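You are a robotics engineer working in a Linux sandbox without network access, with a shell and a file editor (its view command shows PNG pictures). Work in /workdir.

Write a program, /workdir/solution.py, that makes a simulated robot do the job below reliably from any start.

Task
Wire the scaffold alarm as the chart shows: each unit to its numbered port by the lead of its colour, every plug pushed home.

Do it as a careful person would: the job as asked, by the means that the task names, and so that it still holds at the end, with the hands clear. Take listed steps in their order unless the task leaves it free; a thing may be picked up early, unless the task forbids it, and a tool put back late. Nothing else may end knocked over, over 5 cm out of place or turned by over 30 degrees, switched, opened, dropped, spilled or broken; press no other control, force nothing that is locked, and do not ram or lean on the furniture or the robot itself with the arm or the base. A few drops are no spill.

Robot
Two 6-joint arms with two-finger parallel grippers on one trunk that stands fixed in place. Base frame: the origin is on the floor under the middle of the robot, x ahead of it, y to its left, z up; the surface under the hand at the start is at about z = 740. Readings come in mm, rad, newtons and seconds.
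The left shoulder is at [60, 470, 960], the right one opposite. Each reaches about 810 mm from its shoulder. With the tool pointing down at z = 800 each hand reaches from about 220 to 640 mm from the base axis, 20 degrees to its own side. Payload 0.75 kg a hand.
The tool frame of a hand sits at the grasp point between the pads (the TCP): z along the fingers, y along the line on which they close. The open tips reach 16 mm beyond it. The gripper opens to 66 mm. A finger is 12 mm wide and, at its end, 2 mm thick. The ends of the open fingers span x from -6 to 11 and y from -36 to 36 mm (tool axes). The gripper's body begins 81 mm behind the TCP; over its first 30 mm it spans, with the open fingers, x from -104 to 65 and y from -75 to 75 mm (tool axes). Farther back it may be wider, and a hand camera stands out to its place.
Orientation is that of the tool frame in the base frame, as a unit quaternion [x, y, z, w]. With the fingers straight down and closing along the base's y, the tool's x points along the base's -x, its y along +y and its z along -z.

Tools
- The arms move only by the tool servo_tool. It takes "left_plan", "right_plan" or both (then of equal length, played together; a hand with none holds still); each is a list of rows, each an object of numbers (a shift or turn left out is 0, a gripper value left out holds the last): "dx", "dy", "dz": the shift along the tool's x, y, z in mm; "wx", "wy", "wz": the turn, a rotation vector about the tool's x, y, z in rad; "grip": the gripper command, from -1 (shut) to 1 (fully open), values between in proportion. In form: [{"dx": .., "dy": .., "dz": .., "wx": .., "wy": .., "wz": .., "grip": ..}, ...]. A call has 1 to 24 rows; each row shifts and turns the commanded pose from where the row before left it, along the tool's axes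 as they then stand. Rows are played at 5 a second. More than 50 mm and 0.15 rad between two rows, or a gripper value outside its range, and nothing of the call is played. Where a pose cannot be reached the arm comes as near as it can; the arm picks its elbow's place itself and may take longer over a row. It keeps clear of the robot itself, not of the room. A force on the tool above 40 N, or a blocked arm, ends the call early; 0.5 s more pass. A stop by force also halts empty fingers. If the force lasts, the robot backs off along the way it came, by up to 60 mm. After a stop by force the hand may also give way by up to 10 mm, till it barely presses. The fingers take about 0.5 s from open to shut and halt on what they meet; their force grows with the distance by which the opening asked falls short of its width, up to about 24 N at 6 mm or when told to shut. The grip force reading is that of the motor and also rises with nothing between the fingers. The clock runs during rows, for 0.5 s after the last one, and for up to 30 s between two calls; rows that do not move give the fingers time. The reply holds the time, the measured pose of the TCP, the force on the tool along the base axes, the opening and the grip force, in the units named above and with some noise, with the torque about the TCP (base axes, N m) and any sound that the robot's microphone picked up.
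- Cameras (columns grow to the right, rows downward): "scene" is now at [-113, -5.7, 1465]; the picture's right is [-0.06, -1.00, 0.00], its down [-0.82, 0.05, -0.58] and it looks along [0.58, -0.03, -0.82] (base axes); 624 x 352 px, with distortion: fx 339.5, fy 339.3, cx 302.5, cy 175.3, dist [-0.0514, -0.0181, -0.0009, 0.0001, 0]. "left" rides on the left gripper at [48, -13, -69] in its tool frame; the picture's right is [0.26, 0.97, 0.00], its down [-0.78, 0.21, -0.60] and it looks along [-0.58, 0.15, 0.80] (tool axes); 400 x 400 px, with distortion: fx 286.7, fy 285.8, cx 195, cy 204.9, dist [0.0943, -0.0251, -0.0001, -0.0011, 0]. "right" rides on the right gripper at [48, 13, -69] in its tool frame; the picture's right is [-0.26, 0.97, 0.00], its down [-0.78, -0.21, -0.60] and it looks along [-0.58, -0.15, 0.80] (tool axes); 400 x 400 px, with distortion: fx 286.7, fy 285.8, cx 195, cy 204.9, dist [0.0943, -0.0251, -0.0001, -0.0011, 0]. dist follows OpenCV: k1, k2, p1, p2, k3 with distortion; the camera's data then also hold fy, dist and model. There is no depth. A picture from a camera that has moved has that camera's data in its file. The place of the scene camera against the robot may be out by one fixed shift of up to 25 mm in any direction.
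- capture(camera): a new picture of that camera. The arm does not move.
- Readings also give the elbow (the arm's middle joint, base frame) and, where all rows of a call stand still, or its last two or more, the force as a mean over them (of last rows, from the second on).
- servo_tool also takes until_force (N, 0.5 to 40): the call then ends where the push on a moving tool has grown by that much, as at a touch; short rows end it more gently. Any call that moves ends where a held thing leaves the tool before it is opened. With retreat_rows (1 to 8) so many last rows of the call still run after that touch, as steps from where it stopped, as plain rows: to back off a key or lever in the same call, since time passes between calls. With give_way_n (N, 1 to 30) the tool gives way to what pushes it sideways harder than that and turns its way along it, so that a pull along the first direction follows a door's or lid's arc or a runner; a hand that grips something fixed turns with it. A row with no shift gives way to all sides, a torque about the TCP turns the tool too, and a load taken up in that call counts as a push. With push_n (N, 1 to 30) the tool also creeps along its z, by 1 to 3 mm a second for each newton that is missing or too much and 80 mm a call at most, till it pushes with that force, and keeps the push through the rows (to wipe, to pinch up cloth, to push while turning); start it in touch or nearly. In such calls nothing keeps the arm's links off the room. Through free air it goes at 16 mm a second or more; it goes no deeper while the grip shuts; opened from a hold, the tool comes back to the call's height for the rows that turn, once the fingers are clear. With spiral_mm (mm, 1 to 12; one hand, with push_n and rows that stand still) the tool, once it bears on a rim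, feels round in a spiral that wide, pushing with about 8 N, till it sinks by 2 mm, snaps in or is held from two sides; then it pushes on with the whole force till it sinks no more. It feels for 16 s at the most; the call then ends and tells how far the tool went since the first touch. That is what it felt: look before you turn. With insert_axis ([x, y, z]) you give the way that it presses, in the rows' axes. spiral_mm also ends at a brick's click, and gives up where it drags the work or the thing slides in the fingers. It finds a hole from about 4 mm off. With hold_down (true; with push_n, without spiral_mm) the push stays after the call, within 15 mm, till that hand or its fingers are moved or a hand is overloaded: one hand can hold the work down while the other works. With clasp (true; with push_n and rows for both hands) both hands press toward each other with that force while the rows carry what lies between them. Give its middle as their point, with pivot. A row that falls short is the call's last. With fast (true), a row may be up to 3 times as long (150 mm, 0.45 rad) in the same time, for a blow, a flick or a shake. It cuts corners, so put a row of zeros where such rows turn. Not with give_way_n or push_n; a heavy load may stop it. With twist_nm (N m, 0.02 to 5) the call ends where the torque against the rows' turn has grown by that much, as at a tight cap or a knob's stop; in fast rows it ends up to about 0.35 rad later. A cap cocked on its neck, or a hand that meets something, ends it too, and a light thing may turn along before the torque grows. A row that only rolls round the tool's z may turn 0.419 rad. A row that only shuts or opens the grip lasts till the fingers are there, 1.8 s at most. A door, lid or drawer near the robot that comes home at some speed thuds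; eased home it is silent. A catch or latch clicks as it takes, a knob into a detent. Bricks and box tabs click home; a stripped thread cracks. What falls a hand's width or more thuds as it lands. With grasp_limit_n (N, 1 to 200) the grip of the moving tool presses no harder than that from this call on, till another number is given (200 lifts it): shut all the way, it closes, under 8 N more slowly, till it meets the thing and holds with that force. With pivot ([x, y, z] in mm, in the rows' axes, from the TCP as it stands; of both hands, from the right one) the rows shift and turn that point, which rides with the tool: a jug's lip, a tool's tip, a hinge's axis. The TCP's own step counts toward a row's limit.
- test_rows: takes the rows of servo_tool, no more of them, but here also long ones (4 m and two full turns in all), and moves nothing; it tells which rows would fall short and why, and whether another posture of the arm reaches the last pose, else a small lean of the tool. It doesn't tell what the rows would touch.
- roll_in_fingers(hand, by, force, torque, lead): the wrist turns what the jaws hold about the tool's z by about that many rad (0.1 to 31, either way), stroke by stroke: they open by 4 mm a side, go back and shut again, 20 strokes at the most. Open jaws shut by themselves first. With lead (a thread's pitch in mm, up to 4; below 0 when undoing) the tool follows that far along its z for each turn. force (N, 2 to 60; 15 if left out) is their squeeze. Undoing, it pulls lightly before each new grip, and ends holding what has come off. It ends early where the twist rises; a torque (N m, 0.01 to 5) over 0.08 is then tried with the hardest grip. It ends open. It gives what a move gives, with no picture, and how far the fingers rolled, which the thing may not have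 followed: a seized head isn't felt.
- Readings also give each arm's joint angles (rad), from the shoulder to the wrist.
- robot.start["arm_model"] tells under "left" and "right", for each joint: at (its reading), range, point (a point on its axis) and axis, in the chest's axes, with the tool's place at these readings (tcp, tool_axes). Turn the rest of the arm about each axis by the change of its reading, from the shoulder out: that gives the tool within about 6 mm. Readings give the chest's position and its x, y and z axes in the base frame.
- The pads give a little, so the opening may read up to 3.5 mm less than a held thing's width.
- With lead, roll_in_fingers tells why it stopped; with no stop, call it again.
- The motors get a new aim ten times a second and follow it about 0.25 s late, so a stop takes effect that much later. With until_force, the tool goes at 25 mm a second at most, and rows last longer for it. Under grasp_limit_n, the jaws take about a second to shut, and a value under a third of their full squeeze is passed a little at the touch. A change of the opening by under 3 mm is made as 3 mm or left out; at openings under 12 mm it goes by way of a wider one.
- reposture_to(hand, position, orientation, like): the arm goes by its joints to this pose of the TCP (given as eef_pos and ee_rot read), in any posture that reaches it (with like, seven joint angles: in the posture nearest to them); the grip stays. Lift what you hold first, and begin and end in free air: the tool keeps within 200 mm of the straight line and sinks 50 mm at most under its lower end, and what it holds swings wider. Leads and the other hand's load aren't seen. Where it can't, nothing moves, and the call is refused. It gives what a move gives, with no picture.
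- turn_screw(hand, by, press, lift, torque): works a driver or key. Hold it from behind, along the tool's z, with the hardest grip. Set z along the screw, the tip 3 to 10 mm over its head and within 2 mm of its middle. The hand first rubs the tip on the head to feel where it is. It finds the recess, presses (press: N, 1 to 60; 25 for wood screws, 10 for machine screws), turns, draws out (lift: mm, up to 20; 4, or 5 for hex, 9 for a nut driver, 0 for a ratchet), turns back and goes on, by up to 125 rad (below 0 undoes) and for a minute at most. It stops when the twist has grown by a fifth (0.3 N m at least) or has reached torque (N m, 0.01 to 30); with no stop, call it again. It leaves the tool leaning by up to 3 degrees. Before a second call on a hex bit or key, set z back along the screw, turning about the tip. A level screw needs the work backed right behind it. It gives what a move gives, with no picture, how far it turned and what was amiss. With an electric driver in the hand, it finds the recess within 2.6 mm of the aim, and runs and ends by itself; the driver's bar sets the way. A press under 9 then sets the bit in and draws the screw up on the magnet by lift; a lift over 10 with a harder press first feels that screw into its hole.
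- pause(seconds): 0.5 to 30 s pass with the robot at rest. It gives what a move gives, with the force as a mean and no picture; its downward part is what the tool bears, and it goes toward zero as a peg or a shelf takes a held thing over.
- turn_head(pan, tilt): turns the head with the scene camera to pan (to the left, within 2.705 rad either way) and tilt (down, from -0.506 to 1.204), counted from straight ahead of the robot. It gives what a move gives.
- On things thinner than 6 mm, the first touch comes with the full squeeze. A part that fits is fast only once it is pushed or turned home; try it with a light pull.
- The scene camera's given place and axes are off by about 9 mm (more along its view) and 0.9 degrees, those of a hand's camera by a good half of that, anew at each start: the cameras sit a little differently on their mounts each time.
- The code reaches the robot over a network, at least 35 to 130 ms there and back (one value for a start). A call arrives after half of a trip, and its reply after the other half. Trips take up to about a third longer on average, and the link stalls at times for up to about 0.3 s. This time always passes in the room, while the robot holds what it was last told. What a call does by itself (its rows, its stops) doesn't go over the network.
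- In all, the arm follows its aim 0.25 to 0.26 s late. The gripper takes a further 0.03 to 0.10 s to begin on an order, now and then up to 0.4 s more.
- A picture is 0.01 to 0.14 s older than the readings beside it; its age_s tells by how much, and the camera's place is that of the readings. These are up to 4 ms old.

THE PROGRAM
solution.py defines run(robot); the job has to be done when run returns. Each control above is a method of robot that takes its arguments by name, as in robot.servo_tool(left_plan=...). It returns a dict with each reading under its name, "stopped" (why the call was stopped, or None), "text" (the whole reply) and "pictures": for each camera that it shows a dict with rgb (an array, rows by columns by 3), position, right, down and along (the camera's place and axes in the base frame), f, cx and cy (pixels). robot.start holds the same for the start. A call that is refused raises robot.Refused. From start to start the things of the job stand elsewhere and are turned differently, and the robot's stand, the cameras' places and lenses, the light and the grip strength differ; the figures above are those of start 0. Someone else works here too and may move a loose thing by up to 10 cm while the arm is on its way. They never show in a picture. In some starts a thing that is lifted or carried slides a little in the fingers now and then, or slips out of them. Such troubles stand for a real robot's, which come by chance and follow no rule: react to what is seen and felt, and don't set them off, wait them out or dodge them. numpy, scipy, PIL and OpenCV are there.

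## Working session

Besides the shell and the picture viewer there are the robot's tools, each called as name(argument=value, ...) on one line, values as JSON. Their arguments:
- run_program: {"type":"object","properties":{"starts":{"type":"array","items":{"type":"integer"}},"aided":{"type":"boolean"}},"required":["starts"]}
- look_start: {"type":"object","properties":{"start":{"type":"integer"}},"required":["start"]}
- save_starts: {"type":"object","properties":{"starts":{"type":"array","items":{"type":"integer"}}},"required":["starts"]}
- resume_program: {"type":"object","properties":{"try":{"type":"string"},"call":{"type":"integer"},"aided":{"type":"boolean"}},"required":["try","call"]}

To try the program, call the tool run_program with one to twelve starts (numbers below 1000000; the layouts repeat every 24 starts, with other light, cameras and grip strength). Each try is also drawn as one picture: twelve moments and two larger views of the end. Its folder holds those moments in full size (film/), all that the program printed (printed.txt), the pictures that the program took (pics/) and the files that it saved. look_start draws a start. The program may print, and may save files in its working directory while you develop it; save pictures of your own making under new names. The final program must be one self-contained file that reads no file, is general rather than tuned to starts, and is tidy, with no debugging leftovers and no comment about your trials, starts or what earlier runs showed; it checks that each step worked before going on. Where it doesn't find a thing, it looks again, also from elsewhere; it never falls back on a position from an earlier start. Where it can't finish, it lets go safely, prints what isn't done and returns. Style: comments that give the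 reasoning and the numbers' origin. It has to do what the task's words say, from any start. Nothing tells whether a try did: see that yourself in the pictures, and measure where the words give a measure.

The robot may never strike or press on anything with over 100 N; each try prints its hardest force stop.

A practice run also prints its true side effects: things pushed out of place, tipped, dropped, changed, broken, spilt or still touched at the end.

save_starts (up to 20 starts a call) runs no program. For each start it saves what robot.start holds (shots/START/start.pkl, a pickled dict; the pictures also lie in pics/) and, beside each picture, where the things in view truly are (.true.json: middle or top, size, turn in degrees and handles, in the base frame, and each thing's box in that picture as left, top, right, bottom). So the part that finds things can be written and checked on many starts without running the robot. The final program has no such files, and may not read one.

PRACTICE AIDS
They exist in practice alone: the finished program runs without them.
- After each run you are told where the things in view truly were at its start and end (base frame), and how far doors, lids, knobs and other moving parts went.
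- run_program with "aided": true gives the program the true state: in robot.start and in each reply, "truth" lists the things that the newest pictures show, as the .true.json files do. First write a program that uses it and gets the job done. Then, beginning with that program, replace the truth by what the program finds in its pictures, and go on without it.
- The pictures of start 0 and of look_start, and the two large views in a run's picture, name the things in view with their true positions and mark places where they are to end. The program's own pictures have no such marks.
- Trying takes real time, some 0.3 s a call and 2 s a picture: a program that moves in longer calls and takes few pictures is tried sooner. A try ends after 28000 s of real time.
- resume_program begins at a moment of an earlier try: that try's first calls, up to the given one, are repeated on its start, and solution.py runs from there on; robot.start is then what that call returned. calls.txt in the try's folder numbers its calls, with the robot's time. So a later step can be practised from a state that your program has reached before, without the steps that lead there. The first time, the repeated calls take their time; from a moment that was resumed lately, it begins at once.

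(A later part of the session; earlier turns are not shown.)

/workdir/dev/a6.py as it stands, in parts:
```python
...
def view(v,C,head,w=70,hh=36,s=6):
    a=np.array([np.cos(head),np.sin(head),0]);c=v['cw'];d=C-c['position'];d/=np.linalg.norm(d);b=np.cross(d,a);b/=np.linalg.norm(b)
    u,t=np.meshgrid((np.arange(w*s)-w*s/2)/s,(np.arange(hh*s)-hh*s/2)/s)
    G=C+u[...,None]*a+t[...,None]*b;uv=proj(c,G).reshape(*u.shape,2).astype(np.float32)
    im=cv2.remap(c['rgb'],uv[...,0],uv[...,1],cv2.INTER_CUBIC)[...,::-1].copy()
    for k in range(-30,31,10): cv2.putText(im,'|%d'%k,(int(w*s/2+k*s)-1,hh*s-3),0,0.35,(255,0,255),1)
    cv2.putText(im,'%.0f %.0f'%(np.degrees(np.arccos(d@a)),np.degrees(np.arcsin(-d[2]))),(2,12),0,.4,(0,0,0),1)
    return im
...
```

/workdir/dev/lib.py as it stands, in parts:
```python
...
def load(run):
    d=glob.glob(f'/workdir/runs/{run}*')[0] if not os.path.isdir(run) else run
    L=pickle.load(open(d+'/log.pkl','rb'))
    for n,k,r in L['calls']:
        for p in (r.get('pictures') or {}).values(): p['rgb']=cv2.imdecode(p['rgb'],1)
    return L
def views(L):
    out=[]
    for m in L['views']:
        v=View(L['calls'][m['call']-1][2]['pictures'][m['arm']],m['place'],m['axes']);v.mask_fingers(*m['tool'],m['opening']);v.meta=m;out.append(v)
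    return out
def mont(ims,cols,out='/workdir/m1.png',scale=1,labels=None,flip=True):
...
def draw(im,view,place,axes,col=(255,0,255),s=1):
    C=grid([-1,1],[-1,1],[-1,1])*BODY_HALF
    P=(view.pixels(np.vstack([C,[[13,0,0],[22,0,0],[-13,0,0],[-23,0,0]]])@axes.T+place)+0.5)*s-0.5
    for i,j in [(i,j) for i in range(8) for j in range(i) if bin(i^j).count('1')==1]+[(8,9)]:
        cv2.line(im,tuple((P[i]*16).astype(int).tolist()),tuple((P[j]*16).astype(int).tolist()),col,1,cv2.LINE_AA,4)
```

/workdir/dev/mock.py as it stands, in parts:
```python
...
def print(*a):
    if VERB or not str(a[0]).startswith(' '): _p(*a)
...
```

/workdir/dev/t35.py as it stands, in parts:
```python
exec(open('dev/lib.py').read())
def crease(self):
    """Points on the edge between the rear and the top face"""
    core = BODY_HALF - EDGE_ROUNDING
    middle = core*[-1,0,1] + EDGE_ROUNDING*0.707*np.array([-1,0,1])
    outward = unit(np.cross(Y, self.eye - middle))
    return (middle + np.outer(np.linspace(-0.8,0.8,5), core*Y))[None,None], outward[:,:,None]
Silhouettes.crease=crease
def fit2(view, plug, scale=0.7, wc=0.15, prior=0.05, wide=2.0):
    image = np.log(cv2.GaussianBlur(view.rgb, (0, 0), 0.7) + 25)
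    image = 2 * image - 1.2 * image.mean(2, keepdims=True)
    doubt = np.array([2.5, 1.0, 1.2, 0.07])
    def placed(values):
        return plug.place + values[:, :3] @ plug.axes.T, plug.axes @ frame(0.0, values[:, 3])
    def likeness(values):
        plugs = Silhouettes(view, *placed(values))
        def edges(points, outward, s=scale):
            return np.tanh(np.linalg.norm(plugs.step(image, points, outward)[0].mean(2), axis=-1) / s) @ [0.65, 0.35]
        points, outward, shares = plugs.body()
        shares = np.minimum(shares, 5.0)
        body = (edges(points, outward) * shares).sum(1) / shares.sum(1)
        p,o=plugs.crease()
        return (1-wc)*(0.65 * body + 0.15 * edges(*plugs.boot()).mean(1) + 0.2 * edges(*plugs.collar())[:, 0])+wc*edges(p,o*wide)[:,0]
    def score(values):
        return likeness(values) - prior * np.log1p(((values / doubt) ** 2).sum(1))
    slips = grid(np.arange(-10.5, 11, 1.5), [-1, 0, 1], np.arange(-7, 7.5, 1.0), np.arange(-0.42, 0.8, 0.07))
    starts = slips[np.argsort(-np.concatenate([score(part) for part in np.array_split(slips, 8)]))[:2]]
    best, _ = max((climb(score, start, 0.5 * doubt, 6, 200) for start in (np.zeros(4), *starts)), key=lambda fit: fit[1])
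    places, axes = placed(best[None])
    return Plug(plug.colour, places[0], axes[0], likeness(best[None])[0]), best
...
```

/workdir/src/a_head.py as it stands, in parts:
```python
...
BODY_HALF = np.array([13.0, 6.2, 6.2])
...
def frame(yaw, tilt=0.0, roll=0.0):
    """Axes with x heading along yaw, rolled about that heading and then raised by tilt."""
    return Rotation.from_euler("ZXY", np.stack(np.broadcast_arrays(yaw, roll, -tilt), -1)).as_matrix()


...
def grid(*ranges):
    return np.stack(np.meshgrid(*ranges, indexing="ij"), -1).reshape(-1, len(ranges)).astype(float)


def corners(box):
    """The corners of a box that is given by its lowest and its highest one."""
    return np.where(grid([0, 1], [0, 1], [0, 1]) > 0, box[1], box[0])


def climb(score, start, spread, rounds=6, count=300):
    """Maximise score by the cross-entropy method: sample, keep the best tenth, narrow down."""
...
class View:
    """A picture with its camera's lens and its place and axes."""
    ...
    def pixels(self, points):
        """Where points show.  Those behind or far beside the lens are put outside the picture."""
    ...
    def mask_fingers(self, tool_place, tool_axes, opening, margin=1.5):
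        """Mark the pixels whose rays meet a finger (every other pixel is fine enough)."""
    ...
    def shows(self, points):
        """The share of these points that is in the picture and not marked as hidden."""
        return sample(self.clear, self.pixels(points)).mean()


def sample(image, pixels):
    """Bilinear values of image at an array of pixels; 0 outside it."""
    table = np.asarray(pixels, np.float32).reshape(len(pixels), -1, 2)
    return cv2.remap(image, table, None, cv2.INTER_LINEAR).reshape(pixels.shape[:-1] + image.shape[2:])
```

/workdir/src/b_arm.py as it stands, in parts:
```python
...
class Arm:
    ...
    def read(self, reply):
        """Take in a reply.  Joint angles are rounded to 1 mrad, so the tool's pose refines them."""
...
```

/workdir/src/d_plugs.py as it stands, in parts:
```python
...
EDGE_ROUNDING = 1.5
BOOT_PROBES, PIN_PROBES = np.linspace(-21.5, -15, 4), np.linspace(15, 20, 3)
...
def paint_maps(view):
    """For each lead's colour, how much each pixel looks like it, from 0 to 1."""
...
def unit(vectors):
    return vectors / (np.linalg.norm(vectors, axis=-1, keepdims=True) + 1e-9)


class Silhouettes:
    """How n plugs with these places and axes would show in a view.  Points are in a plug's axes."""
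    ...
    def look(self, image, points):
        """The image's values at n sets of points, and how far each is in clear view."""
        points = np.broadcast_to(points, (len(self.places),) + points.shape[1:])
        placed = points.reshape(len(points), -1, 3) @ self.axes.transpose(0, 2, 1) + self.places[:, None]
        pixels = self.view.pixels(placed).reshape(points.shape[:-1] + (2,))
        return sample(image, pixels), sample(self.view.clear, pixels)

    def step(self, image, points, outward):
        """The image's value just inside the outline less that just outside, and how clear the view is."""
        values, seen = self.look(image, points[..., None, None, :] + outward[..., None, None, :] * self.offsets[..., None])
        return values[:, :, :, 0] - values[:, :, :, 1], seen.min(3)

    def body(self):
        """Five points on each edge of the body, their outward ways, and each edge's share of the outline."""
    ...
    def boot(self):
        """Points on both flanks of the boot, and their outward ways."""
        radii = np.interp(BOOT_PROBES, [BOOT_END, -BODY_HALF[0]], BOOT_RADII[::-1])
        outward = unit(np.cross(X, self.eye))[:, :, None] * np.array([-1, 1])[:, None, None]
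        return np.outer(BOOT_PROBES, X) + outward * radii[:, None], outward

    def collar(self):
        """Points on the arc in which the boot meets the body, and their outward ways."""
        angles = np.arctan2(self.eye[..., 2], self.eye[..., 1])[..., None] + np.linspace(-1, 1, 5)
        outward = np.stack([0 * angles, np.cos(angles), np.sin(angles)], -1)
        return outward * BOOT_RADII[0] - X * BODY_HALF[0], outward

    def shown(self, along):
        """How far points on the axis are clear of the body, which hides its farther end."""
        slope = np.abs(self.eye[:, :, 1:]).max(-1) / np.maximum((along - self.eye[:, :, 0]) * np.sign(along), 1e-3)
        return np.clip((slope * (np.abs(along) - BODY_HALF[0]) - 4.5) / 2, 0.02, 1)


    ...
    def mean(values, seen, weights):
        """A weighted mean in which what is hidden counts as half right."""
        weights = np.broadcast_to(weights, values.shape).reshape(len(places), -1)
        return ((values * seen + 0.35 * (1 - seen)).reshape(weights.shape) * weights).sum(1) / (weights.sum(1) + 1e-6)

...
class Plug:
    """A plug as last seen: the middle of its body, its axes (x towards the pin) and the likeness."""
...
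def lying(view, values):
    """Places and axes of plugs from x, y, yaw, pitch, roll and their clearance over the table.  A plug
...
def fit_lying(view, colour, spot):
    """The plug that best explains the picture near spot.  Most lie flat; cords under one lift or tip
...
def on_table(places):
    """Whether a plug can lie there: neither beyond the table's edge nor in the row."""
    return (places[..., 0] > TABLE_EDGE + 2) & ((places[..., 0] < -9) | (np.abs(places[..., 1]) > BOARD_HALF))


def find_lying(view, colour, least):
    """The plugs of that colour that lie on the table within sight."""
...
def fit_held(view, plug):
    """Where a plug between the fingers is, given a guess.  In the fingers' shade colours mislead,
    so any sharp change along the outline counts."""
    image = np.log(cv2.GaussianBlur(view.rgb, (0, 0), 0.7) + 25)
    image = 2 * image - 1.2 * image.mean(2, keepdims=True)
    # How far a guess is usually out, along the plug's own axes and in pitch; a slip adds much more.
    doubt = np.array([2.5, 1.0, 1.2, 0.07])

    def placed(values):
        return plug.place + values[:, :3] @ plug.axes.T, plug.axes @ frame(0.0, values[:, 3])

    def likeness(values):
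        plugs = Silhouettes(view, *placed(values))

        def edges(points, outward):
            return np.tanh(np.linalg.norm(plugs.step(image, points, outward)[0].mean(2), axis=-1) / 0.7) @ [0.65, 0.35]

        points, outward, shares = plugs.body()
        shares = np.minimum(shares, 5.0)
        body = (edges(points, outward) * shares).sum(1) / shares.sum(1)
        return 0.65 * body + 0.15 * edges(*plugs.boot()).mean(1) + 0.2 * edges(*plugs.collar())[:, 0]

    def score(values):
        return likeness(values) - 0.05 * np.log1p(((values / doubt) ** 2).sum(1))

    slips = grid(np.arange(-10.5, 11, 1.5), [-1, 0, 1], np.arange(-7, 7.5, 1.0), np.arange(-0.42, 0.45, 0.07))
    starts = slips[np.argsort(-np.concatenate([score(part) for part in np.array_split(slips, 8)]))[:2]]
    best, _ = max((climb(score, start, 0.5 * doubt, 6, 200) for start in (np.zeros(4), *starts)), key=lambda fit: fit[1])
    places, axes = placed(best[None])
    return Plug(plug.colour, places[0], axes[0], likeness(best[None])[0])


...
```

```bash
cd /workdir && python - <<'E'
import re
p='src/d_plugs.py';s=open(p).read()
s=s.replace('''    def shown(self, along):''','''    def crease(self):
        """Points on the rounded edge between the top and the rear face, and ways across it."""
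        core = BODY_HALF - EDGE_ROUNDING
        middle = (core + 0.7 * EDGE_ROUNDING) * (Z - X)
        return (middle + np.outer(np.linspace(-0.8, 0.8, 5), core * Y))[None, None], 2 * unit(np.cross(Y, self.eye - middle))[:, :, None]

    def shown(self, along):''')
s=s.replace('''    so any sharp change along the outline counts."""''','''    so any sharp change along its edges counts; a black plug gives half the contrast of the others."""
    contrast = 0.3 if plug.colour == "black" else 0.65''')
s=s.replace("axis=-1) / 0.7) @ [0.65, 0.35]","axis=-1) / contrast) @ [0.65, 0.35]")
s=s.replace("return 0.65 * body + 0.15 * edges(*plugs.boot()).mean(1) + 0.2 * edges(*plugs.collar())[:, 0]",
"return 0.53 * body + 0.12 * edges(*plugs.boot()).mean(1) + 0.17 * edges(*plugs.collar())[:, 0] + 0.18 * edges(*plugs.crease())[:, 0]")
s=s.replace("np.arange(-0.42, 0.45, 0.07))","np.arange(-0.42, 0.8, 0.07))")
open(p,'w').write(s)
E
grep -E "PLUG|seen|search|Trying|width" runs/020_start145/dbg.txt | sed -n '1,200p' | awk -F'[][]' '$2>=194' | cut -c1-200 | head -60
```

```text
[197] Trying again: the black plug didn't go into port 8
[201] PLUG red port 1 [-122.   43.    6.] -90 0.86 left cost -0.97 yaw, tilt, roll [-117.   24.    0.] rest None
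[205]    seen [-122.8   42.8    6.9] -92 0.79 [-0.04  0.    1.  ]
[213]    width 12.0 F [-5.  4. 10.]
[230]    search red [-121.3  406.5    1.6] 0.62 [([-119.0, 396.0], 85, 0.94)]
[230] PLUG red BATTERY [-119.  396.    6.] 85 0.94 left cost -0.85 yaw, tilt, roll [112.  24.   0.] rest None
[232]    seen [-119.   394.6    6.5] 86 0.86 [-0. -0.  1.]
[240]    width 12.0 F [-10.   2.   6.]
[257]    search black [-122.4 -124.8    0. ] 0.62 [([-117.0, -130.0], -26, 1.03)]
[260]    search black [ -64.3 -424.7   -1.6] 0.62 [([-117.0, -130.0], -26, 1.03), ([-77.0, -401.0], -44, 0.71)]
[260] PLUG black LAMP [ -77. -401.    6.] -44 0.71 right cost -0.99 yaw, tilt, roll [-71.  24.   0.] rest None
[262]    seen [ -79.6 -387.2   21.5] -47 0.74 [-0.14  0.02  0.99]
[269]    width 5.6 F [-6. -4.  6.]
[269] Trying again: the fingers didn't close on the black plug
[271] PLUG green port 4 [-156.  -68.    7.] 72 0.99 left cost 0.4 yaw, tilt, roll [ 45.  20. -16.] rest None
[274]    seen [-156.   -68.     6.2] 73 0.86 [-0.  0.  1.]
[282]    width 12.1 F [-2.  2.  5.]
[300]    search green [-162.4 -254.1   -1.6] 0.62 [([-172.0, -263.0], -93, 0.72)]
[300] PLUG green MOTION [-172. -263.    6.] -93 0.72 right cost -1.13 yaw, tilt, roll [-66.  24.   0.] rest None
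[302]    seen [-171.4 -262.3    6.7] -93 0.66 [0.   0.1  0.99]
[310]    width 12.0 F [-6. -3. 11.]
[325] PLUG blue port 5 [-172.   71.    7.] -98 0.88 left cost -0.61 yaw, tilt, roll [-125.   32.    0.] rest None
[329]    seen [-172.3   71.7    6.8] -95 0.81 [-0.04  0.01  1.  ]
[337]    width 12.1 F [-1.  1. 12.]
[355]    search blue [-155.   257.4    1.6] 0.62 [([-153.0, 257.0], 87, 0.69)]
[355] PLUG blue KEYPAD [-153.  257.    7.] 87 0.69 left cost -1.08 yaw, tilt, roll [60. 24.  0.] rest None
[357]    seen [-153.5  256.9    6.3] 83 0.76 [-0.01  0.    1.  ]
[365]    width 12.0 F [-4.  2. 10.]
[381] PLUG yellow GATE [-199. -449.    7.] -93 0.88 right cost -0.82 yaw, tilt, roll [-120.   20.    0.] rest None
[385]    seen [-198.8 -448.6    6.6] -91 0.82 [-0.    0.03  1.  ]
[394]    width 12.0 F [ 1.  1. -0.]
[414]    search yellow [-189.   -84.6    1.6] 0.62 [([-193.0, -63.0], 89, 0.9)]
[414] PLUG yellow port 6 [-193.  -63.    7.] 89 0.9 right cost -0.3 yaw, tilt, roll [116.  36.   0.] rest None
[416]    seen [-193.1  -62.5    6.4] 90 0.82 [-0.02  0.    1.  ]
[423]    width 12.0 F [1. 1. 5.]
[438] PLUG white SIREN [-237.  380.    7.] 99 0.72 left cost -0.72 yaw, tilt, roll [72. 24.  0.] rest None
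[441]    seen [-236.1  379.1    6.7] 93 0.69 [-0.01 -0.07  1.  ]
[441] PLUG white SIREN [-236.  379.    7.] 93 0.69 left cost -0.89 yaw, tilt, roll [120.  24.   0.] rest None
[443]    seen [-236.4  379.8    6.2] 94 0.67 [0. 0. 1.]
[452]    width 12.0 F [ 3. -1. -0.]
[470]    search white [-215.    79.3   -1.6] 0.62 [([-211.0, 55.0], -98, 0.81)]
[470] PLUG white port 3 [-211.   55.    9.] -98 0.81 left cost -1.1 yaw, tilt, roll [-125.   24.    0.] rest None
[472]    seen [-211.4   54.6    8.9] -106 0.74 [-0.18 -0.14  0.97]
[480]    width 12.0 F [-2.  1. 10.]
[495] PLUG black LAMP [-117. -130.   18.] -26 1.03 right cost -0.69 yaw, tilt, roll [ 1. 29.  0.] rest None
[498]    seen [-150.8  -91.4    6.6] -97 0.85 [-0.   -0.08  1.  ]
[498] PLUG black LAMP [-151.  -91.    7.] -97 0.85 right cost -0.2 yaw, tilt, roll [-70.  16.   8.] rest None
[500]    seen [-149.2  -89.6    7.4] 66 0.68 [-0.01 -0.25  0.97]
[500] PLUG black LAMP [-149.  -90.    7.] 66 0.68 right cost -0.91 yaw, tilt, roll [93. 24.  0.] rest None
[503]    seen [-148.4  -88.3    9. ] 66 0.69 [ 0.03 -0.3   0.95]
[511]    width 12.0 F [-8. -9.  8.]
[541]    search black [-116.5 -130.3    0. ] 0.62 []
[543]    search black [-116.5 -130.3   -1.6] 0.62 []
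[545]    search black [ -60. -180.    0.] 0.62 []
[547]    search black [-180. -180.    0.] 0.62 []
[549]    search black [-116.5 -130.3    1.6] 0.62 []
[552]    search black [ -60.  -180.    -1.6] 0.62 []
[554]    search black [-180.  -180.    -1.6] 0.62 []
[556]    search black [-60.   0.   0.] 0.62 []
[558]    search black [-180.    0.    0.] 0.62 []
```

```bash
cd /workdir && grep -h "   seen" runs/014*/dbg.txt runs/016*/dbg.txt runs/020*/dbg.txt | awk '{l=$0; sub(/.*\] -?[0-9]+ /,"",l); print}' | python -c "
import sys,re,numpy as np
R=[]
for l in sys.stdin:
    n=[float(x) for x in re.findall(r'-?\d+\.?\d*',l)]
    R.append(n[1:])
R=np.array(R);print(len(R));print(np.percentile(R[:,4],[0,2,5,10,25,50]))
print(R[(R[:,2]>8)|(R[:,4]<0.68)])"
```

```text
150
[0.54   0.6292 0.6545 0.709  0.79   0.83  ]
[[-1.105e+02 -4.990e+01  6.600e+00  9.400e+01  6.300e-01  0.000e+00
  -0.000e+00  1.000e+00]
 [-1.450e+01  1.880e+01  3.610e+01  0.000e+00  8.800e-01 -0.000e+00
  -2.700e-01  9.600e-01]
 [-1.590e+01  1.890e+01  3.620e+01  0.000e+00  8.500e-01  0.000e+00
   2.700e-01  9.600e-01]
 [-1.141e+02  1.218e+02  6.600e+00 -9.900e+01  5.900e-01 -0.000e+00
  -6.000e-02  1.000e+00]
 [-1.176e+02 -1.044e+02  6.600e+00  8.100e+01  5.600e-01 -2.000e-02
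   0.000e+00  1.000e+00]
 [-1.300e+01  1.670e+01  3.600e+01  0.000e+00  8.200e-01  0.000e+00
   1.200e-01  9.900e-01]
 [-1.320e+01  1.670e+01  3.590e+01  0.000e+00  8.200e-01 -0.000e+00
  -3.000e-02  1.000e+00]
 [-1.540e+01  1.650e+01  3.580e+01  0.000e+00  8.200e-01  0.000e+00
   1.200e-01  9.900e-01]
 [-1.650e+01  1.630e+01  3.590e+01  0.000e+00  7.500e-01  0.000e+00
   1.900e-01  9.800e-01]
 [-1.500e+01  1.650e+01  3.560e+01  0.000e+00  8.100e-01  0.000e+00
   1.100e-01  9.900e-01]
 [-1.590e+01  1.710e+01  3.580e+01  0.000e+00  8.000e-01  0.000e+00
   1.300e-01  9.900e-01]
 [-8.680e+01 -6.150e+01  8.300e+00  2.300e+01  7.900e-01 -1.500e-01
   7.000e-02  9.900e-01]
 [-1.046e+02  9.560e+01  6.600e+00 -6.700e+01  5.400e-01 -0.000e+00
  -4.000e-02  1.000e+00]
 [-1.354e+02 -3.645e+02  6.400e+00 -8.700e+01  6.300e-01  0.000e+00
  -4.000e-02  1.000e+00]
 [-6.030e+01  3.420e+01  8.200e+00 -8.500e+01  8.400e-01 -1.000e-01
  -2.000e-02  9.900e-01]
 [-7.370e+01  2.620e+02  6.500e+00  7.300e+01  6.400e-01 -2.000e-02
  -1.000e-02  1.000e+00]
 [-1.658e+02 -4.740e+01  9.200e+00  6.700e+01  7.500e-01  1.000e-01
   2.800e-01  9.500e-01]
 [-1.426e+02  3.100e+01  9.500e+00  1.270e+02  8.900e-01 -1.900e-01
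   1.300e-01  9.700e-01]
 [-1.233e+02  4.000e+01  9.000e+00  1.110e+02  8.900e-01 -1.600e-01
   1.700e-01  9.700e-01]
 [-1.211e+02  4.040e+01  9.100e+00  1.120e+02  9.400e-01 -2.000e-01
   1.600e-01  9.700e-01]
 [-1.231e+02  4.130e+01  9.100e+00  1.160e+02  8.500e-01 -7.000e-02
   2.000e-01  9.800e-01]
 [-1.227e+02  4.230e+01  9.200e+00  1.110e+02  9.200e-01 -1.100e-01
   1.900e-01  9.700e-01]
 [-1.208e+02  4.290e+01  9.400e+00  1.110e+02  9.600e-01 -1.900e-01
   1.400e-01  9.700e-01]
 [-1.219e+02  4.340e+01  8.400e+00  1.100e+02  8.700e-01 -1.300e-01
   8.000e-02  9.900e-01]
 [-1.102e+02 -3.648e+02  6.900e+00 -9.200e+01  6.500e-01 -1.000e-02
   7.000e-02  1.000e+00]
 [-1.190e+02 -1.099e+02  6.400e+00  8.200e+01  6.300e-01 -2.000e-02
  -0.000e+00  1.000e+00]
 [-7.960e+01 -3.872e+02  2.150e+01 -4.700e+01  7.400e-01 -1.400e-01
   2.000e-02  9.900e-01]
 [-1.714e+02 -2.623e+02  6.700e+00 -9.300e+01  6.600e-01  0.000e+00
   1.000e-01  9.900e-01]
 [-2.364e+02  3.798e+02  6.200e+00  9.400e+01  6.700e-01  0.000e+00
   0.000e+00  1.000e+00]
 [-2.114e+02  5.460e+01  8.900e+00 -1.060e+02  7.400e-01 -1.800e-01
  -1.400e-01  9.700e-01]
 [-1.484e+02 -8.830e+01  9.000e+00  6.600e+01  6.900e-01  3.000e-02
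  -3.000e-01  9.500e-01]
 [-1.058e+02 -6.537e+02  2.010e+01  6.800e+01  7.600e-01 -7.100e-01
  -2.400e-01  6.600e-01]]
```

```bash
cd /workdir && cat > dev/t37.py <<'E'
# lying fits with overlay: t37.py RUN COLOUR 'calls' [least]
exec(open('dev/lib.py').read())
L=load(sys.argv[1]);V=views(L);want=eval(sys.argv[3]);col=sys.argv[2];ims=[];lab=[]
for v in V:
    if v.meta['call'] in want:
        v.paint=paint_maps(v)
        for p in find_lying(v,col,float(sys.argv[4]) if len(sys.argv)>4 else 0.55):
            print(v.meta['call'],p.place.round(1),round(np.degrees(p.yaw)),'pitch',round(np.degrees(p.pitch)),'roll',round(np.degrees(p.roll)),round(float(p.likeness),2))
            im=cv2.resize(np.clip(v.rgb,0,255).astype(np.uint8),None,fx=2,fy=2,interpolation=cv2.INTER_CUBIC);im=(255*(im/255.)**0.7).astype(np.uint8)
            draw(im,v,p.place,p.axes,(0,255,255),2);u=v.pixels(p.place[None])[0].astype(int)*2+120
            im=cv2.copyMakeBorder(im,120,120,120,120,0)
            ims.append(im[u[1]-120:u[1]+120,u[0]-120:u[0]+120]);lab.append(f"{v.meta['call']} {p.likeness:.2f}")
mont(ims,6,labels=lab)
E
python dev/t37.py 020 black '(257,260,262,498,500,503)'
```

```text
257 [-115.4 -130.6   16.8] -26 pitch 18 roll -44 1.04
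260 [ -77.  -400.6    6.2] -43 pitch 0 roll 0 0.71
260 [-149.4 -319.7    7.7] 66 pitch 0 roll 22 0.58
262 [ -77.  -400.4    7.5] -42 pitch 0 roll 7 0.71
500 [-154.5  -77.2   24.7] -89 pitch -24 roll 37 0.68
503 [-148.4  -88.4    9.1] 66 pitch 1 roll -18 0.69
```

View /workdir/m1.png

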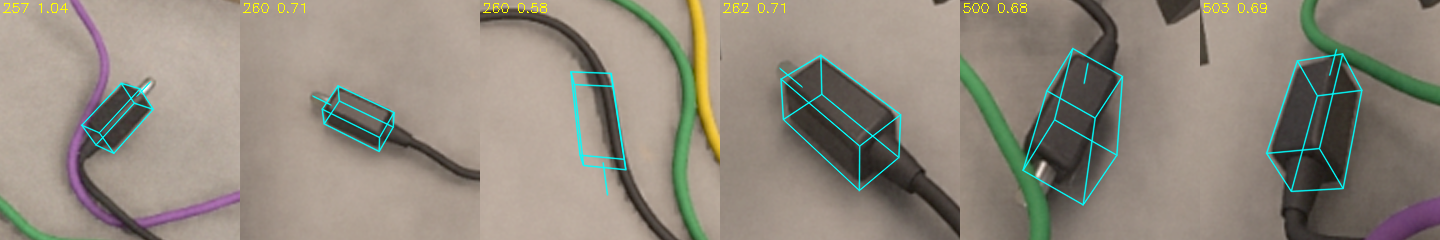

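```bash
cd /workdir && cat > dev/t38.py <<'E'
# collect all non-held views into a compact pickle
exec(open('dev/lib.py').read())
out=[]
for d in sorted(glob.glob('runs/01[0146]*')+glob.glob('runs/020*')):
    try: L=load(d)
    except Exception as e: print(d,e);continue
    n=0
    for m in L['views']:
        if 'held' in m or m['opening']<20: continue
        pic=dict(L['calls'][m['call']-1][2]['pictures'][m['arm']]);pic['rgb']=np.uint8(pic['rgb'])
        out.append(dict(run=d[5:],pic=pic,m=m));n+=1
    print(d,n)
pickle.dump(out,open('dev/free.pkl','wb'));print(len(out))
E
python dev/t38.py
cat > dev/t39.py <<'E'
# candidates of a colour in all views: t39.py COLOUR PART OUT [patchfile]
exec(open('dev/lib.py').read())
if len(sys.argv)>4: exec(open(sys.argv[4]).read())
D=pickle.load(open('dev/free.pkl','rb'));out=[]
for i,d in enumerate(D):
    if i%2!=int(sys.argv[2]): continue
    m=d['m'];v=View(d['pic'],m['place'],m['axes']);v.mask_fingers(*m['tool'],m['opening']);v.paint=paint_maps(v)
    for p in find_lying(v,sys.argv[1],0.42): out.append((i,p.place,p.axes,float(p.likeness)))
pickle.dump(out,open(sys.argv[3],'wb'))
E
time (for k in 0 1; do OMP_NUM_THREADS=1 OPENBLAS_NUM_THREADS=1 python dev/t39.py black $k /tmp/bl$k.pkl & done; wait)
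```

```text
runs/010_start16 30
runs/010_start28 30
runs/010_start30 30
runs/010_start39 30
runs/010_start42 30
runs/010_start47 30
runs/011_start39 103
runs/014_start112 57
runs/016_start145 65
runs/016_start146 53
runs/016_start150 101
runs/016_start162 161
runs/016_start163 86
runs/016_start166 34
runs/020_start145 110
950
real	4m24.232s
user	8m15.482s
sys	0m2.646s
```

```bash
cd /workdir && cat > dev/t40.py <<'E'
# label candidates by agreement between views; show doubtful ones
exec(open('dev/lib.py').read())
D=pickle.load(open('dev/free.pkl','rb'))
C=sorted(sum([pickle.load(open(f,'rb')) for f in sys.argv[1].split(',')],[]),key=lambda c:c[0])
lo,hi=eval(sys.argv[2]);print(len(C),np.histogram([c[3] for c in C],np.arange(0.4,1.15,0.05))[0])
S=[(k,c) for k,c in enumerate(C) if lo<=c[3]<hi]
S=S[::max(1,len(S)//int(sys.argv[3]))][:int(sys.argv[3])]
ims=[];lab=[]
for k,(i,p,a,l) in sorted(S,key=lambda s:s[1][3]):
    d=D[i];m=d['m'];v=View(d['pic'],m['place'],m['axes'])
    u=v.pixels(p[None])[0];r=np.linalg.norm(p-v.place);s=130/(62*287/r)
    M=np.array([[s,0,65-s*u[0]+0.5*s-0.5],[0,s,65-s*u[1]+0.5*s-0.5]])
    im=cv2.warpAffine(np.uint8(v.rgb),M,(130,130),flags=cv2.INTER_CUBIC);im=(255*(im/255.)**0.7).astype(np.uint8)
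    P=(v.pixels(np.array([[-13,0,0],[13,0,0],[22,0,0]])@a.T+p)@M[:,:2].T+M[:,2]).astype(int)
    for q,c in zip(P,[(0,255,255),(0,255,255),(255,0,0)]): cv2.circle(im,tuple(q.tolist()),2,c,-1)
    ims.append(im);lab.append(f'{k} {l:.2f} z{p[2]:.0f}')
mont(ims,12,labels=lab)
E
python dev/t40.py /tmp/bl0.pkl,/tmp/bl1.pkl '(0.55,0.75)' 84
```

```text
797 [ 82 109 129  95  55  60  38  33  29  43  51  45  26   2]
```

View /workdir/m1.png

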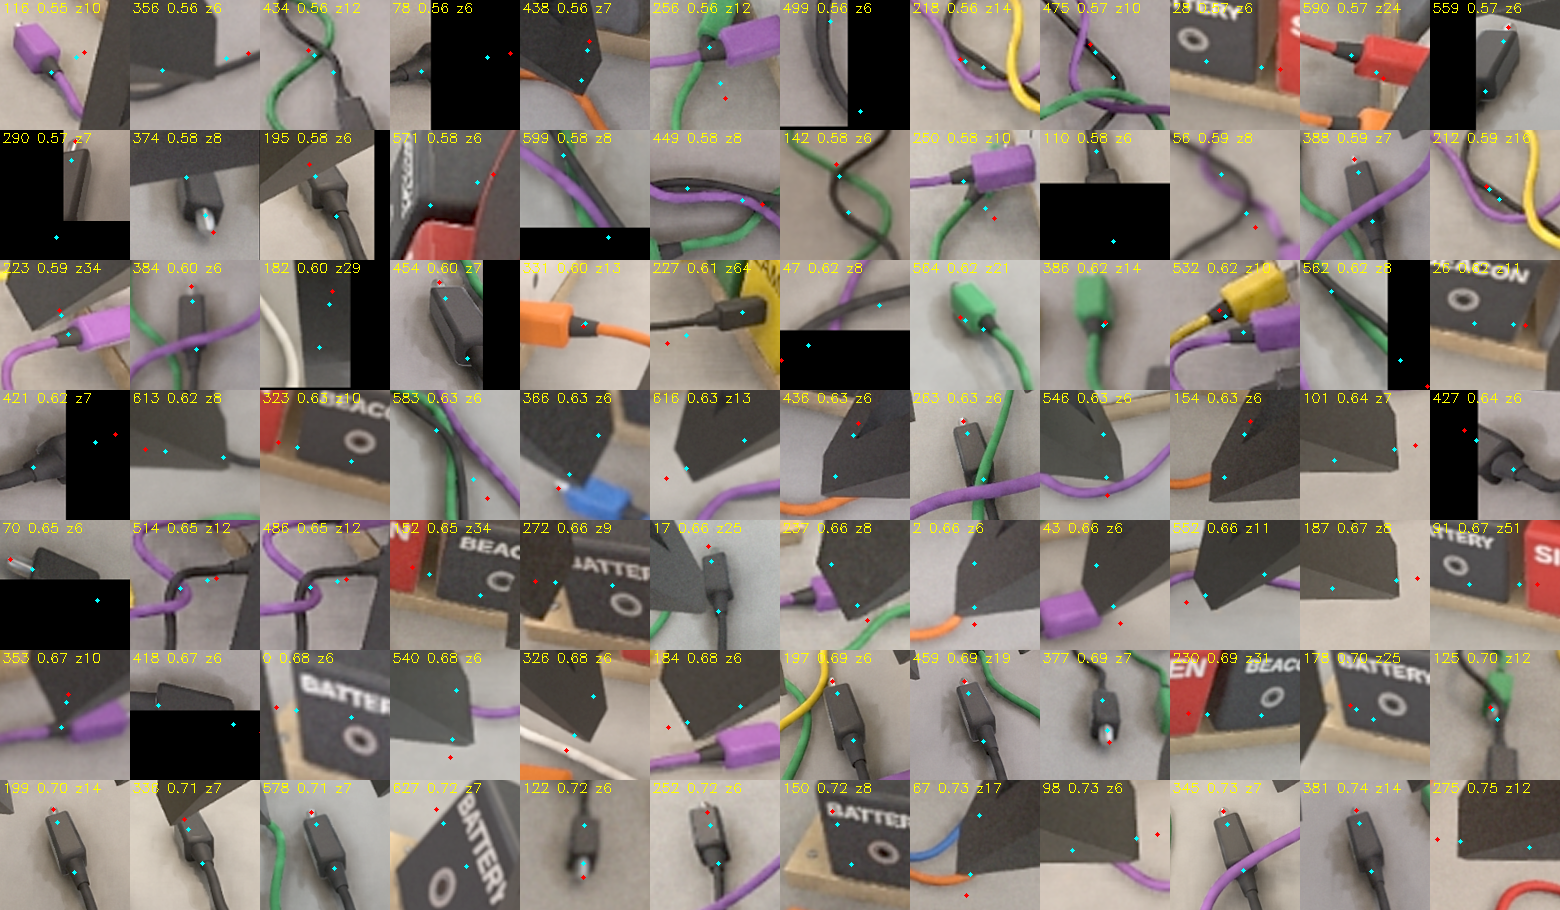

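```bash
cd /workdir && cat > dev/t41.py <<'E'
exec(open('dev/lib.py').read())
D=pickle.load(open('dev/free.pkl','rb'))
seen={};out=[]
for d in D:
    k=(d['run'],d['m']['arm']);seen[k]=seen.get(k,0)+1
    d['calib']=seen[k]<=7 and not d['run'].startswith('020')
pickle.dump(D,open('dev/free.pkl','wb'))
E
python dev/t41.py
cat > dev/cand.py <<'E'
exec(open('dev/lib.py').read())
D=pickle.load(open('dev/free.pkl','rb'))
def view_of(i):
    d=D[i];m=d['m'];v=View(d['pic'],m['place'],m['axes']);v.mask_fingers(*m['tool'],m['opening']);v.paint=paint_maps(v);return v
def cands(files):
    return [c for c in sorted(sum([pickle.load(open(f,'rb')) for f in files.split(',')],[]),key=lambda c:c[0]) if not D[c[0]]['calib']]
def show(S,labels,cols=14,n=110):
    ims=[]
    for (i,p,a,l) in S:
        d=D[i];m=d['m'];v=View(d['pic'],m['place'],m['axes'])
        u=v.pixels(p[None])[0];r=np.linalg.norm(p-v.place);s=n/(62*287/r)
        M=np.array([[s,0,n/2-s*u[0]+0.5*s-0.5],[0,s,n/2-s*u[1]+0.5*s-0.5]])
        im=cv2.warpAffine(np.uint8(v.rgb),M,(n,n),flags=cv2.INTER_CUBIC);im=(255*(im/255.)**0.7).astype(np.uint8)
        P=(v.pixels(np.array([[-13,0,0],[13,0,0],[22,0,0]])@a.T+p)@M[:,:2].T+M[:,2]).astype(int)
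        for q,c in zip(P,[(0,255,255),(0,255,255),(255,0,0)]): cv2.circle(im,tuple(q.tolist()),2,c,-1)
        ims.append(im)
    mont(ims,cols,labels=labels)
E
cat > dev/t42.py <<'E'
exec(open('dev/cand.py').read())
C=cands('/tmp/bl0.pkl,/tmp/bl1.pkl');print(len(C),np.histogram([c[3] for c in C],np.arange(0.4,1.15,0.05))[0])
S=sorted([c for c in C if 0.56<c[3]<0.8],key=lambda c:c[3]);print(len(S))
S=S[-126:]
show(S,[f'{c[0]} {c[3]:.2f} {c[1][2]:.0f}' for c in S])
E
python dev/t42.py
```

```text
614 [ 68  85 104  81  35  32  28  23  27  35  40  39  15   2]
188
```

View /workdir/m1.png

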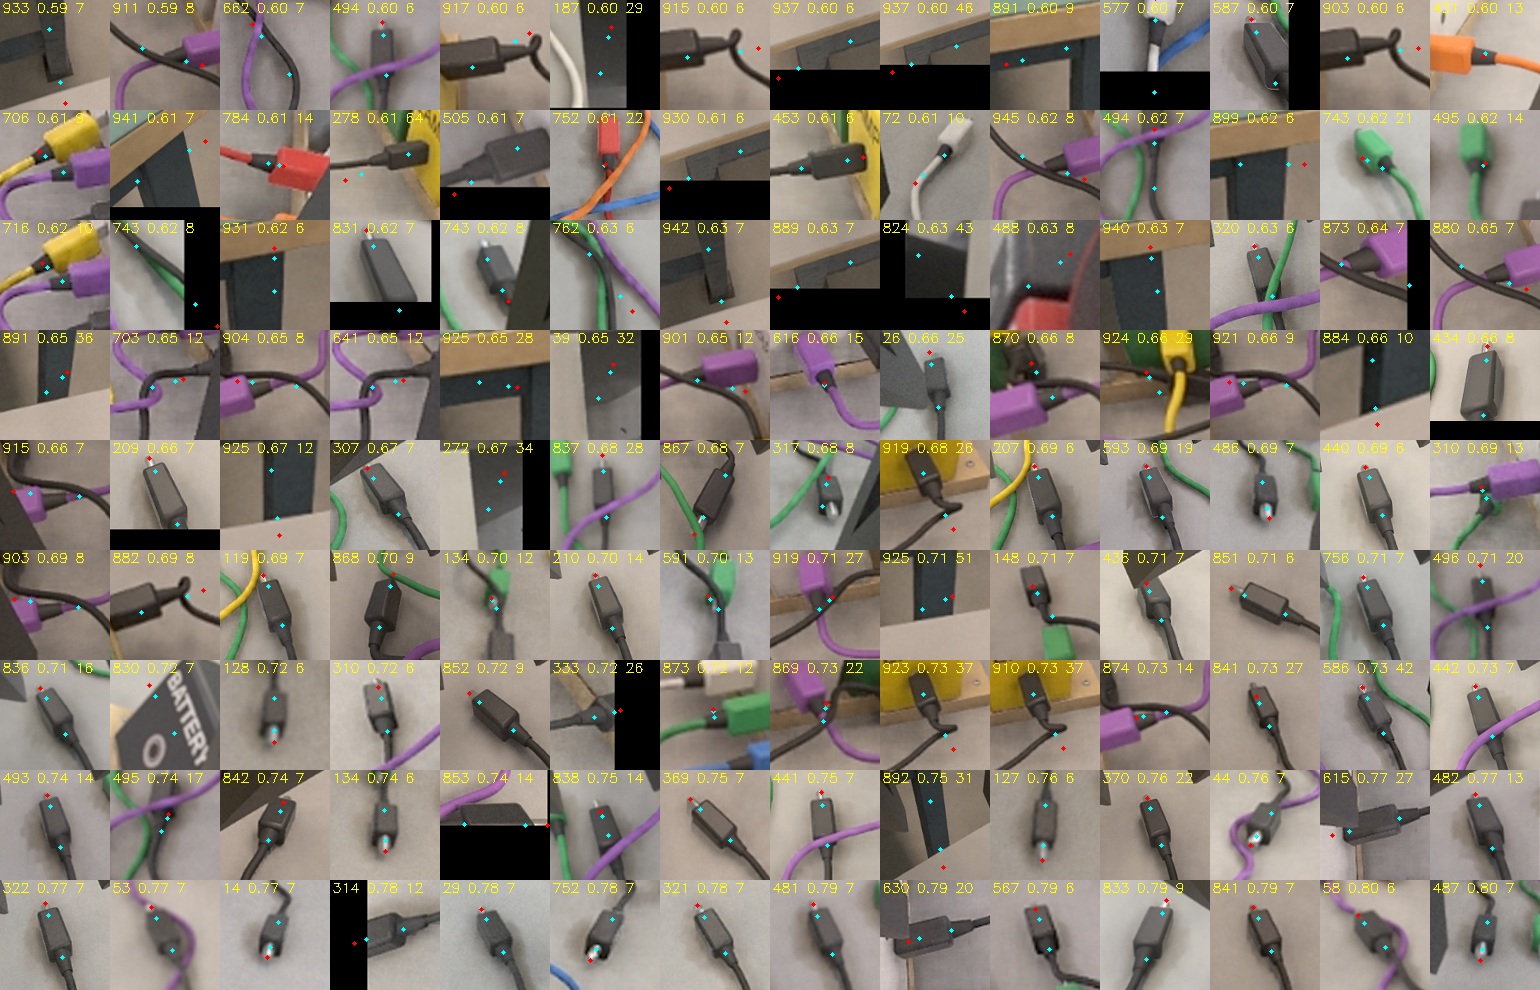

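```bash
cd /workdir && cat > dev/t43.py <<'E'
# auto-label the black candidates
exec(open('dev/cand.py').read())
C=cands('/tmp/bl0.pkl,/tmp/bl1.pkl')
def flat(c):
    e=D[c[0]]['m']['place'];return e+(c[1]-e)*(6.2-e[2])/(c[1][2]-e[2])
F=np.array([flat(c) for c in C]);out=[]
for k,c in enumerate(C):
    good=[j for j,o in enumerate(C) if o[3]>=0.8 and D[o[0]]['run']==D[c[0]]['run'] and abs(o[0]-c[0])<=25 and np.linalg.norm(F[j]-F[k])<12]
    v=view_of(c[0]);vis=v.shows(Plug('black',F[k],frame(np.arctan2(c[2][1,0],c[2][0,0]))).corners())
    out.append(dict(i=c[0],spot=F[k],true=bool(good),old=c[3],vis=vis,ref=C[max(good,key=lambda j:C[j][3])][1:3] if good else None))
out=[o for o in out if abs(o['spot'][1])<600 and (o['true'] or o['old']>0.5)]
pickle.dump(out,open('dev/black.pkl','wb'));print(len(out),sum(o['true'] for o in out))
E
python dev/t43.py
cat > dev/p1.py <<'E'
_pm=paint_maps
def paint_maps(view):
    maps=_pm(view)
    pixels = view.pixels(grid(np.arange(-250, -10, 5), np.arange(-540, 541, 5), [0]))
    table = sample(view.rgb, pixels)[sample(view.clear, pixels) > 0.99]
    grey = np.median(table if len(table) > 30 else view.rgb[view.clear > 0.99], axis=0)
    red, green, blue = np.moveaxis(cv2.GaussianBlur(view.rgb, (0, 0), 0.6) / grey, -1, 0)
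    a, b, light = red - (green + blue) / 2, (green - blue) * 0.866, (red + green + blue) / 3
    saturation = np.hypot(a, b) / (light + 0.1)
    maps['dark']=np.float32(np.clip(-np.log(np.maximum(np.maximum(red,green),blue)+0.1),0,2)*np.clip(2-saturation/0.3,0,1))
    return maps
P=dict(log=1,sc=0.3,near=0.7,gate=0.7,root=0,cord=0.0)
def features(view, colour, places, axes):
    plugs = Silhouettes(view, places, axes)
    def mean(values, seen, weights):
        weights = np.broadcast_to(weights, values.shape).reshape(len(places), -1)
        return ((values * seen + 0.35 * (1 - seen)).reshape(weights.shape) * weights).sum(1) / (weights.sum(1) + 1e-6)
    def brightness(along):
        values, seen = plugs.look(view.paint["light"], np.outer(along, X)[None])
        return (values * seen * plugs.shown(along)).sum(1) / (plugs.shown(along).sum(1) + 0.5)
    points, outward, shares = plugs.body()
    if P['log']:
        st,seen=plugs.step(view.paint['dark'], points, outward);st=np.tanh(st/P['sc'])
    else: st,seen=plugs.step(view.paint[colour], points, outward)
    w=np.array([P['near'],1-P['near']])
    e=((st*seen+0.35*(1-seen))@w).mean(2)
    if P['root']: outline=((np.sqrt(np.maximum(e,0))*shares).sum(1)/shares.sum(1))**2
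    else: outline=(e*shares).sum(1)/shares.sum(1)
    filling = mean(*plugs.look(view.paint[colour], grid([-9,-5, 0, 5, 9], [-3.5, 3.5], [-1, 4])[None]), 1.0)
    boot = mean(*plugs.step(view.paint["black"], *plugs.boot()), plugs.shown(BOOT_PROBES)[:, None, :, None])
    ends = brightness(PIN_PROBES) - brightness(BOOT_PROBES)
    return outline,filling,boot,ends
def plug_likeness(view, colour, places, axes):
    outline,filling,boot,ends=features(view,colour,places,axes)
    if P['gate']: return (0.8*outline+0.15*boot+0.1*ends)*np.minimum(0.3+filling*0.7/P['gate'],1)
    return 0.65 * outline + 0.15 * filling + 0.15 * boot + 0.12 * ends
E
cat > dev/t44.py <<'E'
# t44.py PATCH 'params' OUT : refit all labelled black candidates
exec(open('dev/cand.py').read());exec(open(sys.argv[1]).read());P.update(eval(sys.argv[2]))
B=pickle.load(open('dev/black.pkl','rb'));R=[];last=None
for o in B:
    if last!=o['i']: v=view_of(o['i']);last=o['i']
    p=fit_lying(v,'black',o['spot'])
    R.append(None if p is None else (o['i'],p.place,p.axes,float(p.likeness)))
pickle.dump(R,open(sys.argv[3],'wb'))
T=np.array([r[3] if r else 0 for r,o in zip(R,B) if o['true'] and o['vis']>0.9]);Fa=np.array([r[3] if r and on_table(r[1]) else 0 for r,o in zip(R,B) if not o['true']])
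up=sum(1 for r,o in zip(R,B) if r and o['true'] and o['vis']>0.9 and r[1][2]>10)
rev=sum(1 for r,o in zip(R,B) if r and o['true'] and o['vis']>0.9 and r[2][:,0]@o['ref'][1][:,0]<0)
print(sys.argv[2],'true',len(T),np.percentile(T,[2,5,10,25,50]),'false',len(Fa),np.percentile(Fa,[50,75,90,95,98]),'auc',round((T[:,None]>Fa).mean(),4),'raised',up,'reversed',rev)
E
export OMP_NUM_THREADS=1 OPENBLAS_NUM_THREADS=1
time (python dev/t44.py dev/p1.py "dict(log=0,near=0.5,gate=0)" /tmp/r0.pkl & python dev/t44.py dev/p1.py "dict()" /tmp/r1.pkl; wait;  python dev/t44.py dev/p1.py "dict(root=1)" /tmp/r2.pkl & python dev/t44.py dev/p1.py "dict(root=1,near=1,sc=0.25)" /tmp/r3.pkl; wait)
```

```text
401 210
dict() true 189 [0.74 0.78 0.81 0.85 0.9 ] false 191 [0.54 0.65 0.77 0.83 0.86] auc 0.9709 raised 18 reversed 7
dict(log=0,near=0.5,gate=0) true 189 [0.67 0.7  0.76 0.8  0.88] false 191 [0.54 0.61 0.69 0.73 0.76] auc 0.9805 raised 28 reversed 5
dict(root=1) true 189 [0.63 0.76 0.78 0.83 0.89] false 191 [0.48 0.61 0.74 0.8  0.84] auc 0.9763 raised 22 reversed 7
dict(root=1,near=1,sc=0.25) true 189 [0.72 0.77 0.79 0.84 0.9 ] false 191 [0.48 0.61 0.74 0.81 0.86] auc 0.9749 raised 20 reversed 7
real	3m3.409s
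user	5m48.253s
sys	0m1.531s
```

```bash
cd /workdir && cat > dev/t45.py <<'E'
exec(open('dev/cand.py').read())
B=pickle.load(open('dev/black.pkl','rb'));R=pickle.load(open(sys.argv[1],'rb'))
F=sorted([k for k,(r,o) in enumerate(zip(R,B)) if r and not o['true'] and on_table(r[1])],key=lambda k:-R[k][3])[:56]
T=[k for k,(r,o) in enumerate(zip(R,B)) if r and o['true'] and o['vis']>0.9 and (r[1][2]>10 or r[2][:,0]@o['ref'][1][:,0]<0 or r[3]<0.72)][:28]
show([R[k] for k in F+T],[f"{k} {R[k][3]:.2f} {R[k][1][2]:.0f}" for k in F+T])
E
python dev/t45.py /tmp/r2.pkl
```

```text
(no output)
```

View /workdir/m1.png

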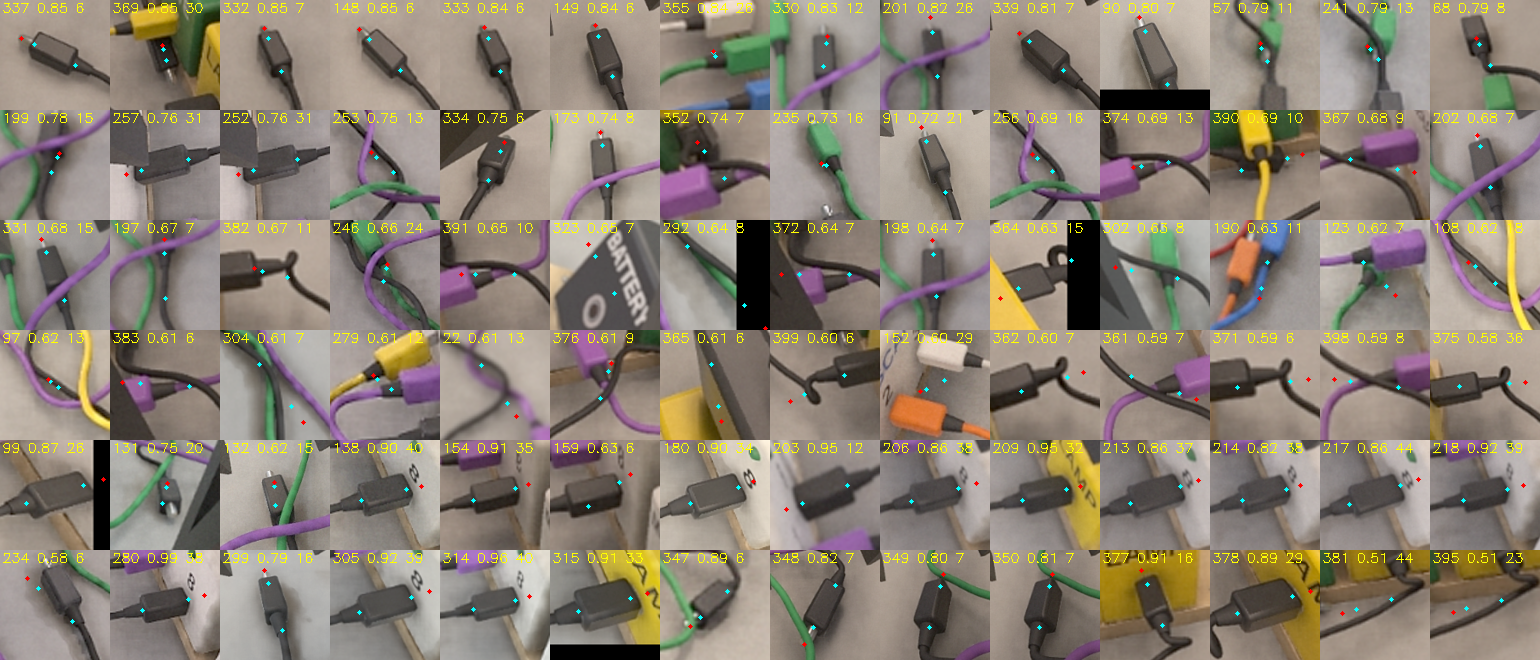

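```bash
cd /workdir && cat > dev/t46.py <<'E'
exec(open('dev/cand.py').read())
B=pickle.load(open('dev/black.pkl','rb'));R=pickle.load(open('/tmp/r2.pkl','rb'))
for k in (337,332,148,333,149,330,201,339,90,334,173,91,202,331,198,347,348,349,350): B[k]['true']=True;B[k]['ref']=R[k][1:3]
drop={257,252,369,390,352,377,378,381,395,99,154,159,203}|{k for k,o in enumerate(B) if o['true'] and o['ref'][0][0]>-30 and o['ref'][0][2]>22}
pickle.dump([o for k,o in enumerate(B) if k not in drop],open('dev/black.pkl','wb'));print(len(drop))
E
python dev/t46.py
cat >> dev/p1.py <<'E'
P.update(pen=0.09,maxp=0.45)
def fit_lying(view, colour, spot):
    def score(values):
        return plug_likeness(view, colour, *lying(view, values)) - P['pen'] * np.tanh(np.abs(values[:, 3:]) @ [3.3, 1.6, 0.1]) - 2*np.maximum(np.abs(values[:,3])-P['maxp'],0)- 0.003*np.abs(values[:,5])
    spot = view.place + (spot - view.place) * (BODY_HALF[2] - view.place[2]) / (spot[2] - view.place[2])
    near = np.arange(-6, 7, 4)
    tries = grid(spot[0] + near, spot[1] + near, np.arange(0, 6.28, 0.35), [0], [0], [0])
    values = score(tries)
    if values.max() < 0.25:
        return None
    other_way = np.cos(tries[:, 2] - tries[values.argmax(), 2]) < 0
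    fits = [climb(score, tries[start], [2.5, 2.5, 0.15, 0.05, 0.1, 0.5], 6, 120) for start in (values.argmax(), (values * other_way).argmax())]
    if 0.35 < max(fit[1] for fit in fits) < 0.75:
        fits += [climb(score, start + [0, 0, 0, 0, 0, 5], [2.5, 2.5, 0.2, 0.25, 0.4, 7], 10, 200) for start, _ in fits]
    places, axes = lying(view, max(fits, key=lambda fit: fit[1])[0][None])
    return Plug(colour, places[0], axes[0], plug_likeness(view, colour, places, axes)[0])
E
export OMP_NUM_THREADS=1 OPENBLAS_NUM_THREADS=1
time (python dev/t44.py dev/p1.py "dict(log=0,near=0.5,gate=0,maxp=0.35)" /tmp/r0.pkl & python dev/t44.py dev/p1.py "dict(root=1,maxp=0.35)" /tmp/r1.pkl; wait;  python dev/t44.py dev/p1.py "dict(root=1,maxp=0.35,gate=0.9)" /tmp/r2.pkl & python dev/t44.py dev/p1.py "dict(root=1,near=0.7,sc=0.45,maxp=0.35,gate=0.8)" /tmp/r3.pkl; wait)
```

```text
62
dict(root=1,maxp=0.35) true 148 [0.64 0.72 0.76 0.82 0.89] false 171 [0.41 0.55 0.62 0.69 0.79] auc 0.9855 raised 4 reversed 3
dict(log=0,near=0.5,gate=0,maxp=0.35) true 148 [0.63 0.67 0.7  0.78 0.86] false 171 [0.52 0.58 0.63 0.65 0.7 ] auc 0.9906 raised 1 reversed 2
dict(root=1,maxp=0.35,gate=0.9) true 148 [0.58 0.63 0.71 0.79 0.86] false 171 [0.31 0.47 0.57 0.62 0.71] auc 0.9903 raised 6 reversed 1
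dict(root=1,near=0.7,sc=0.45,maxp=0.35,gate=0.8) true 148 [0.54 0.62 0.69 0.75 0.81] false 171 [0.3  0.42 0.53 0.58 0.63] auc 0.9887 raised 2 reversed 1
real	2m33.464s
user	4m50.377s
sys	0m1.597s
```

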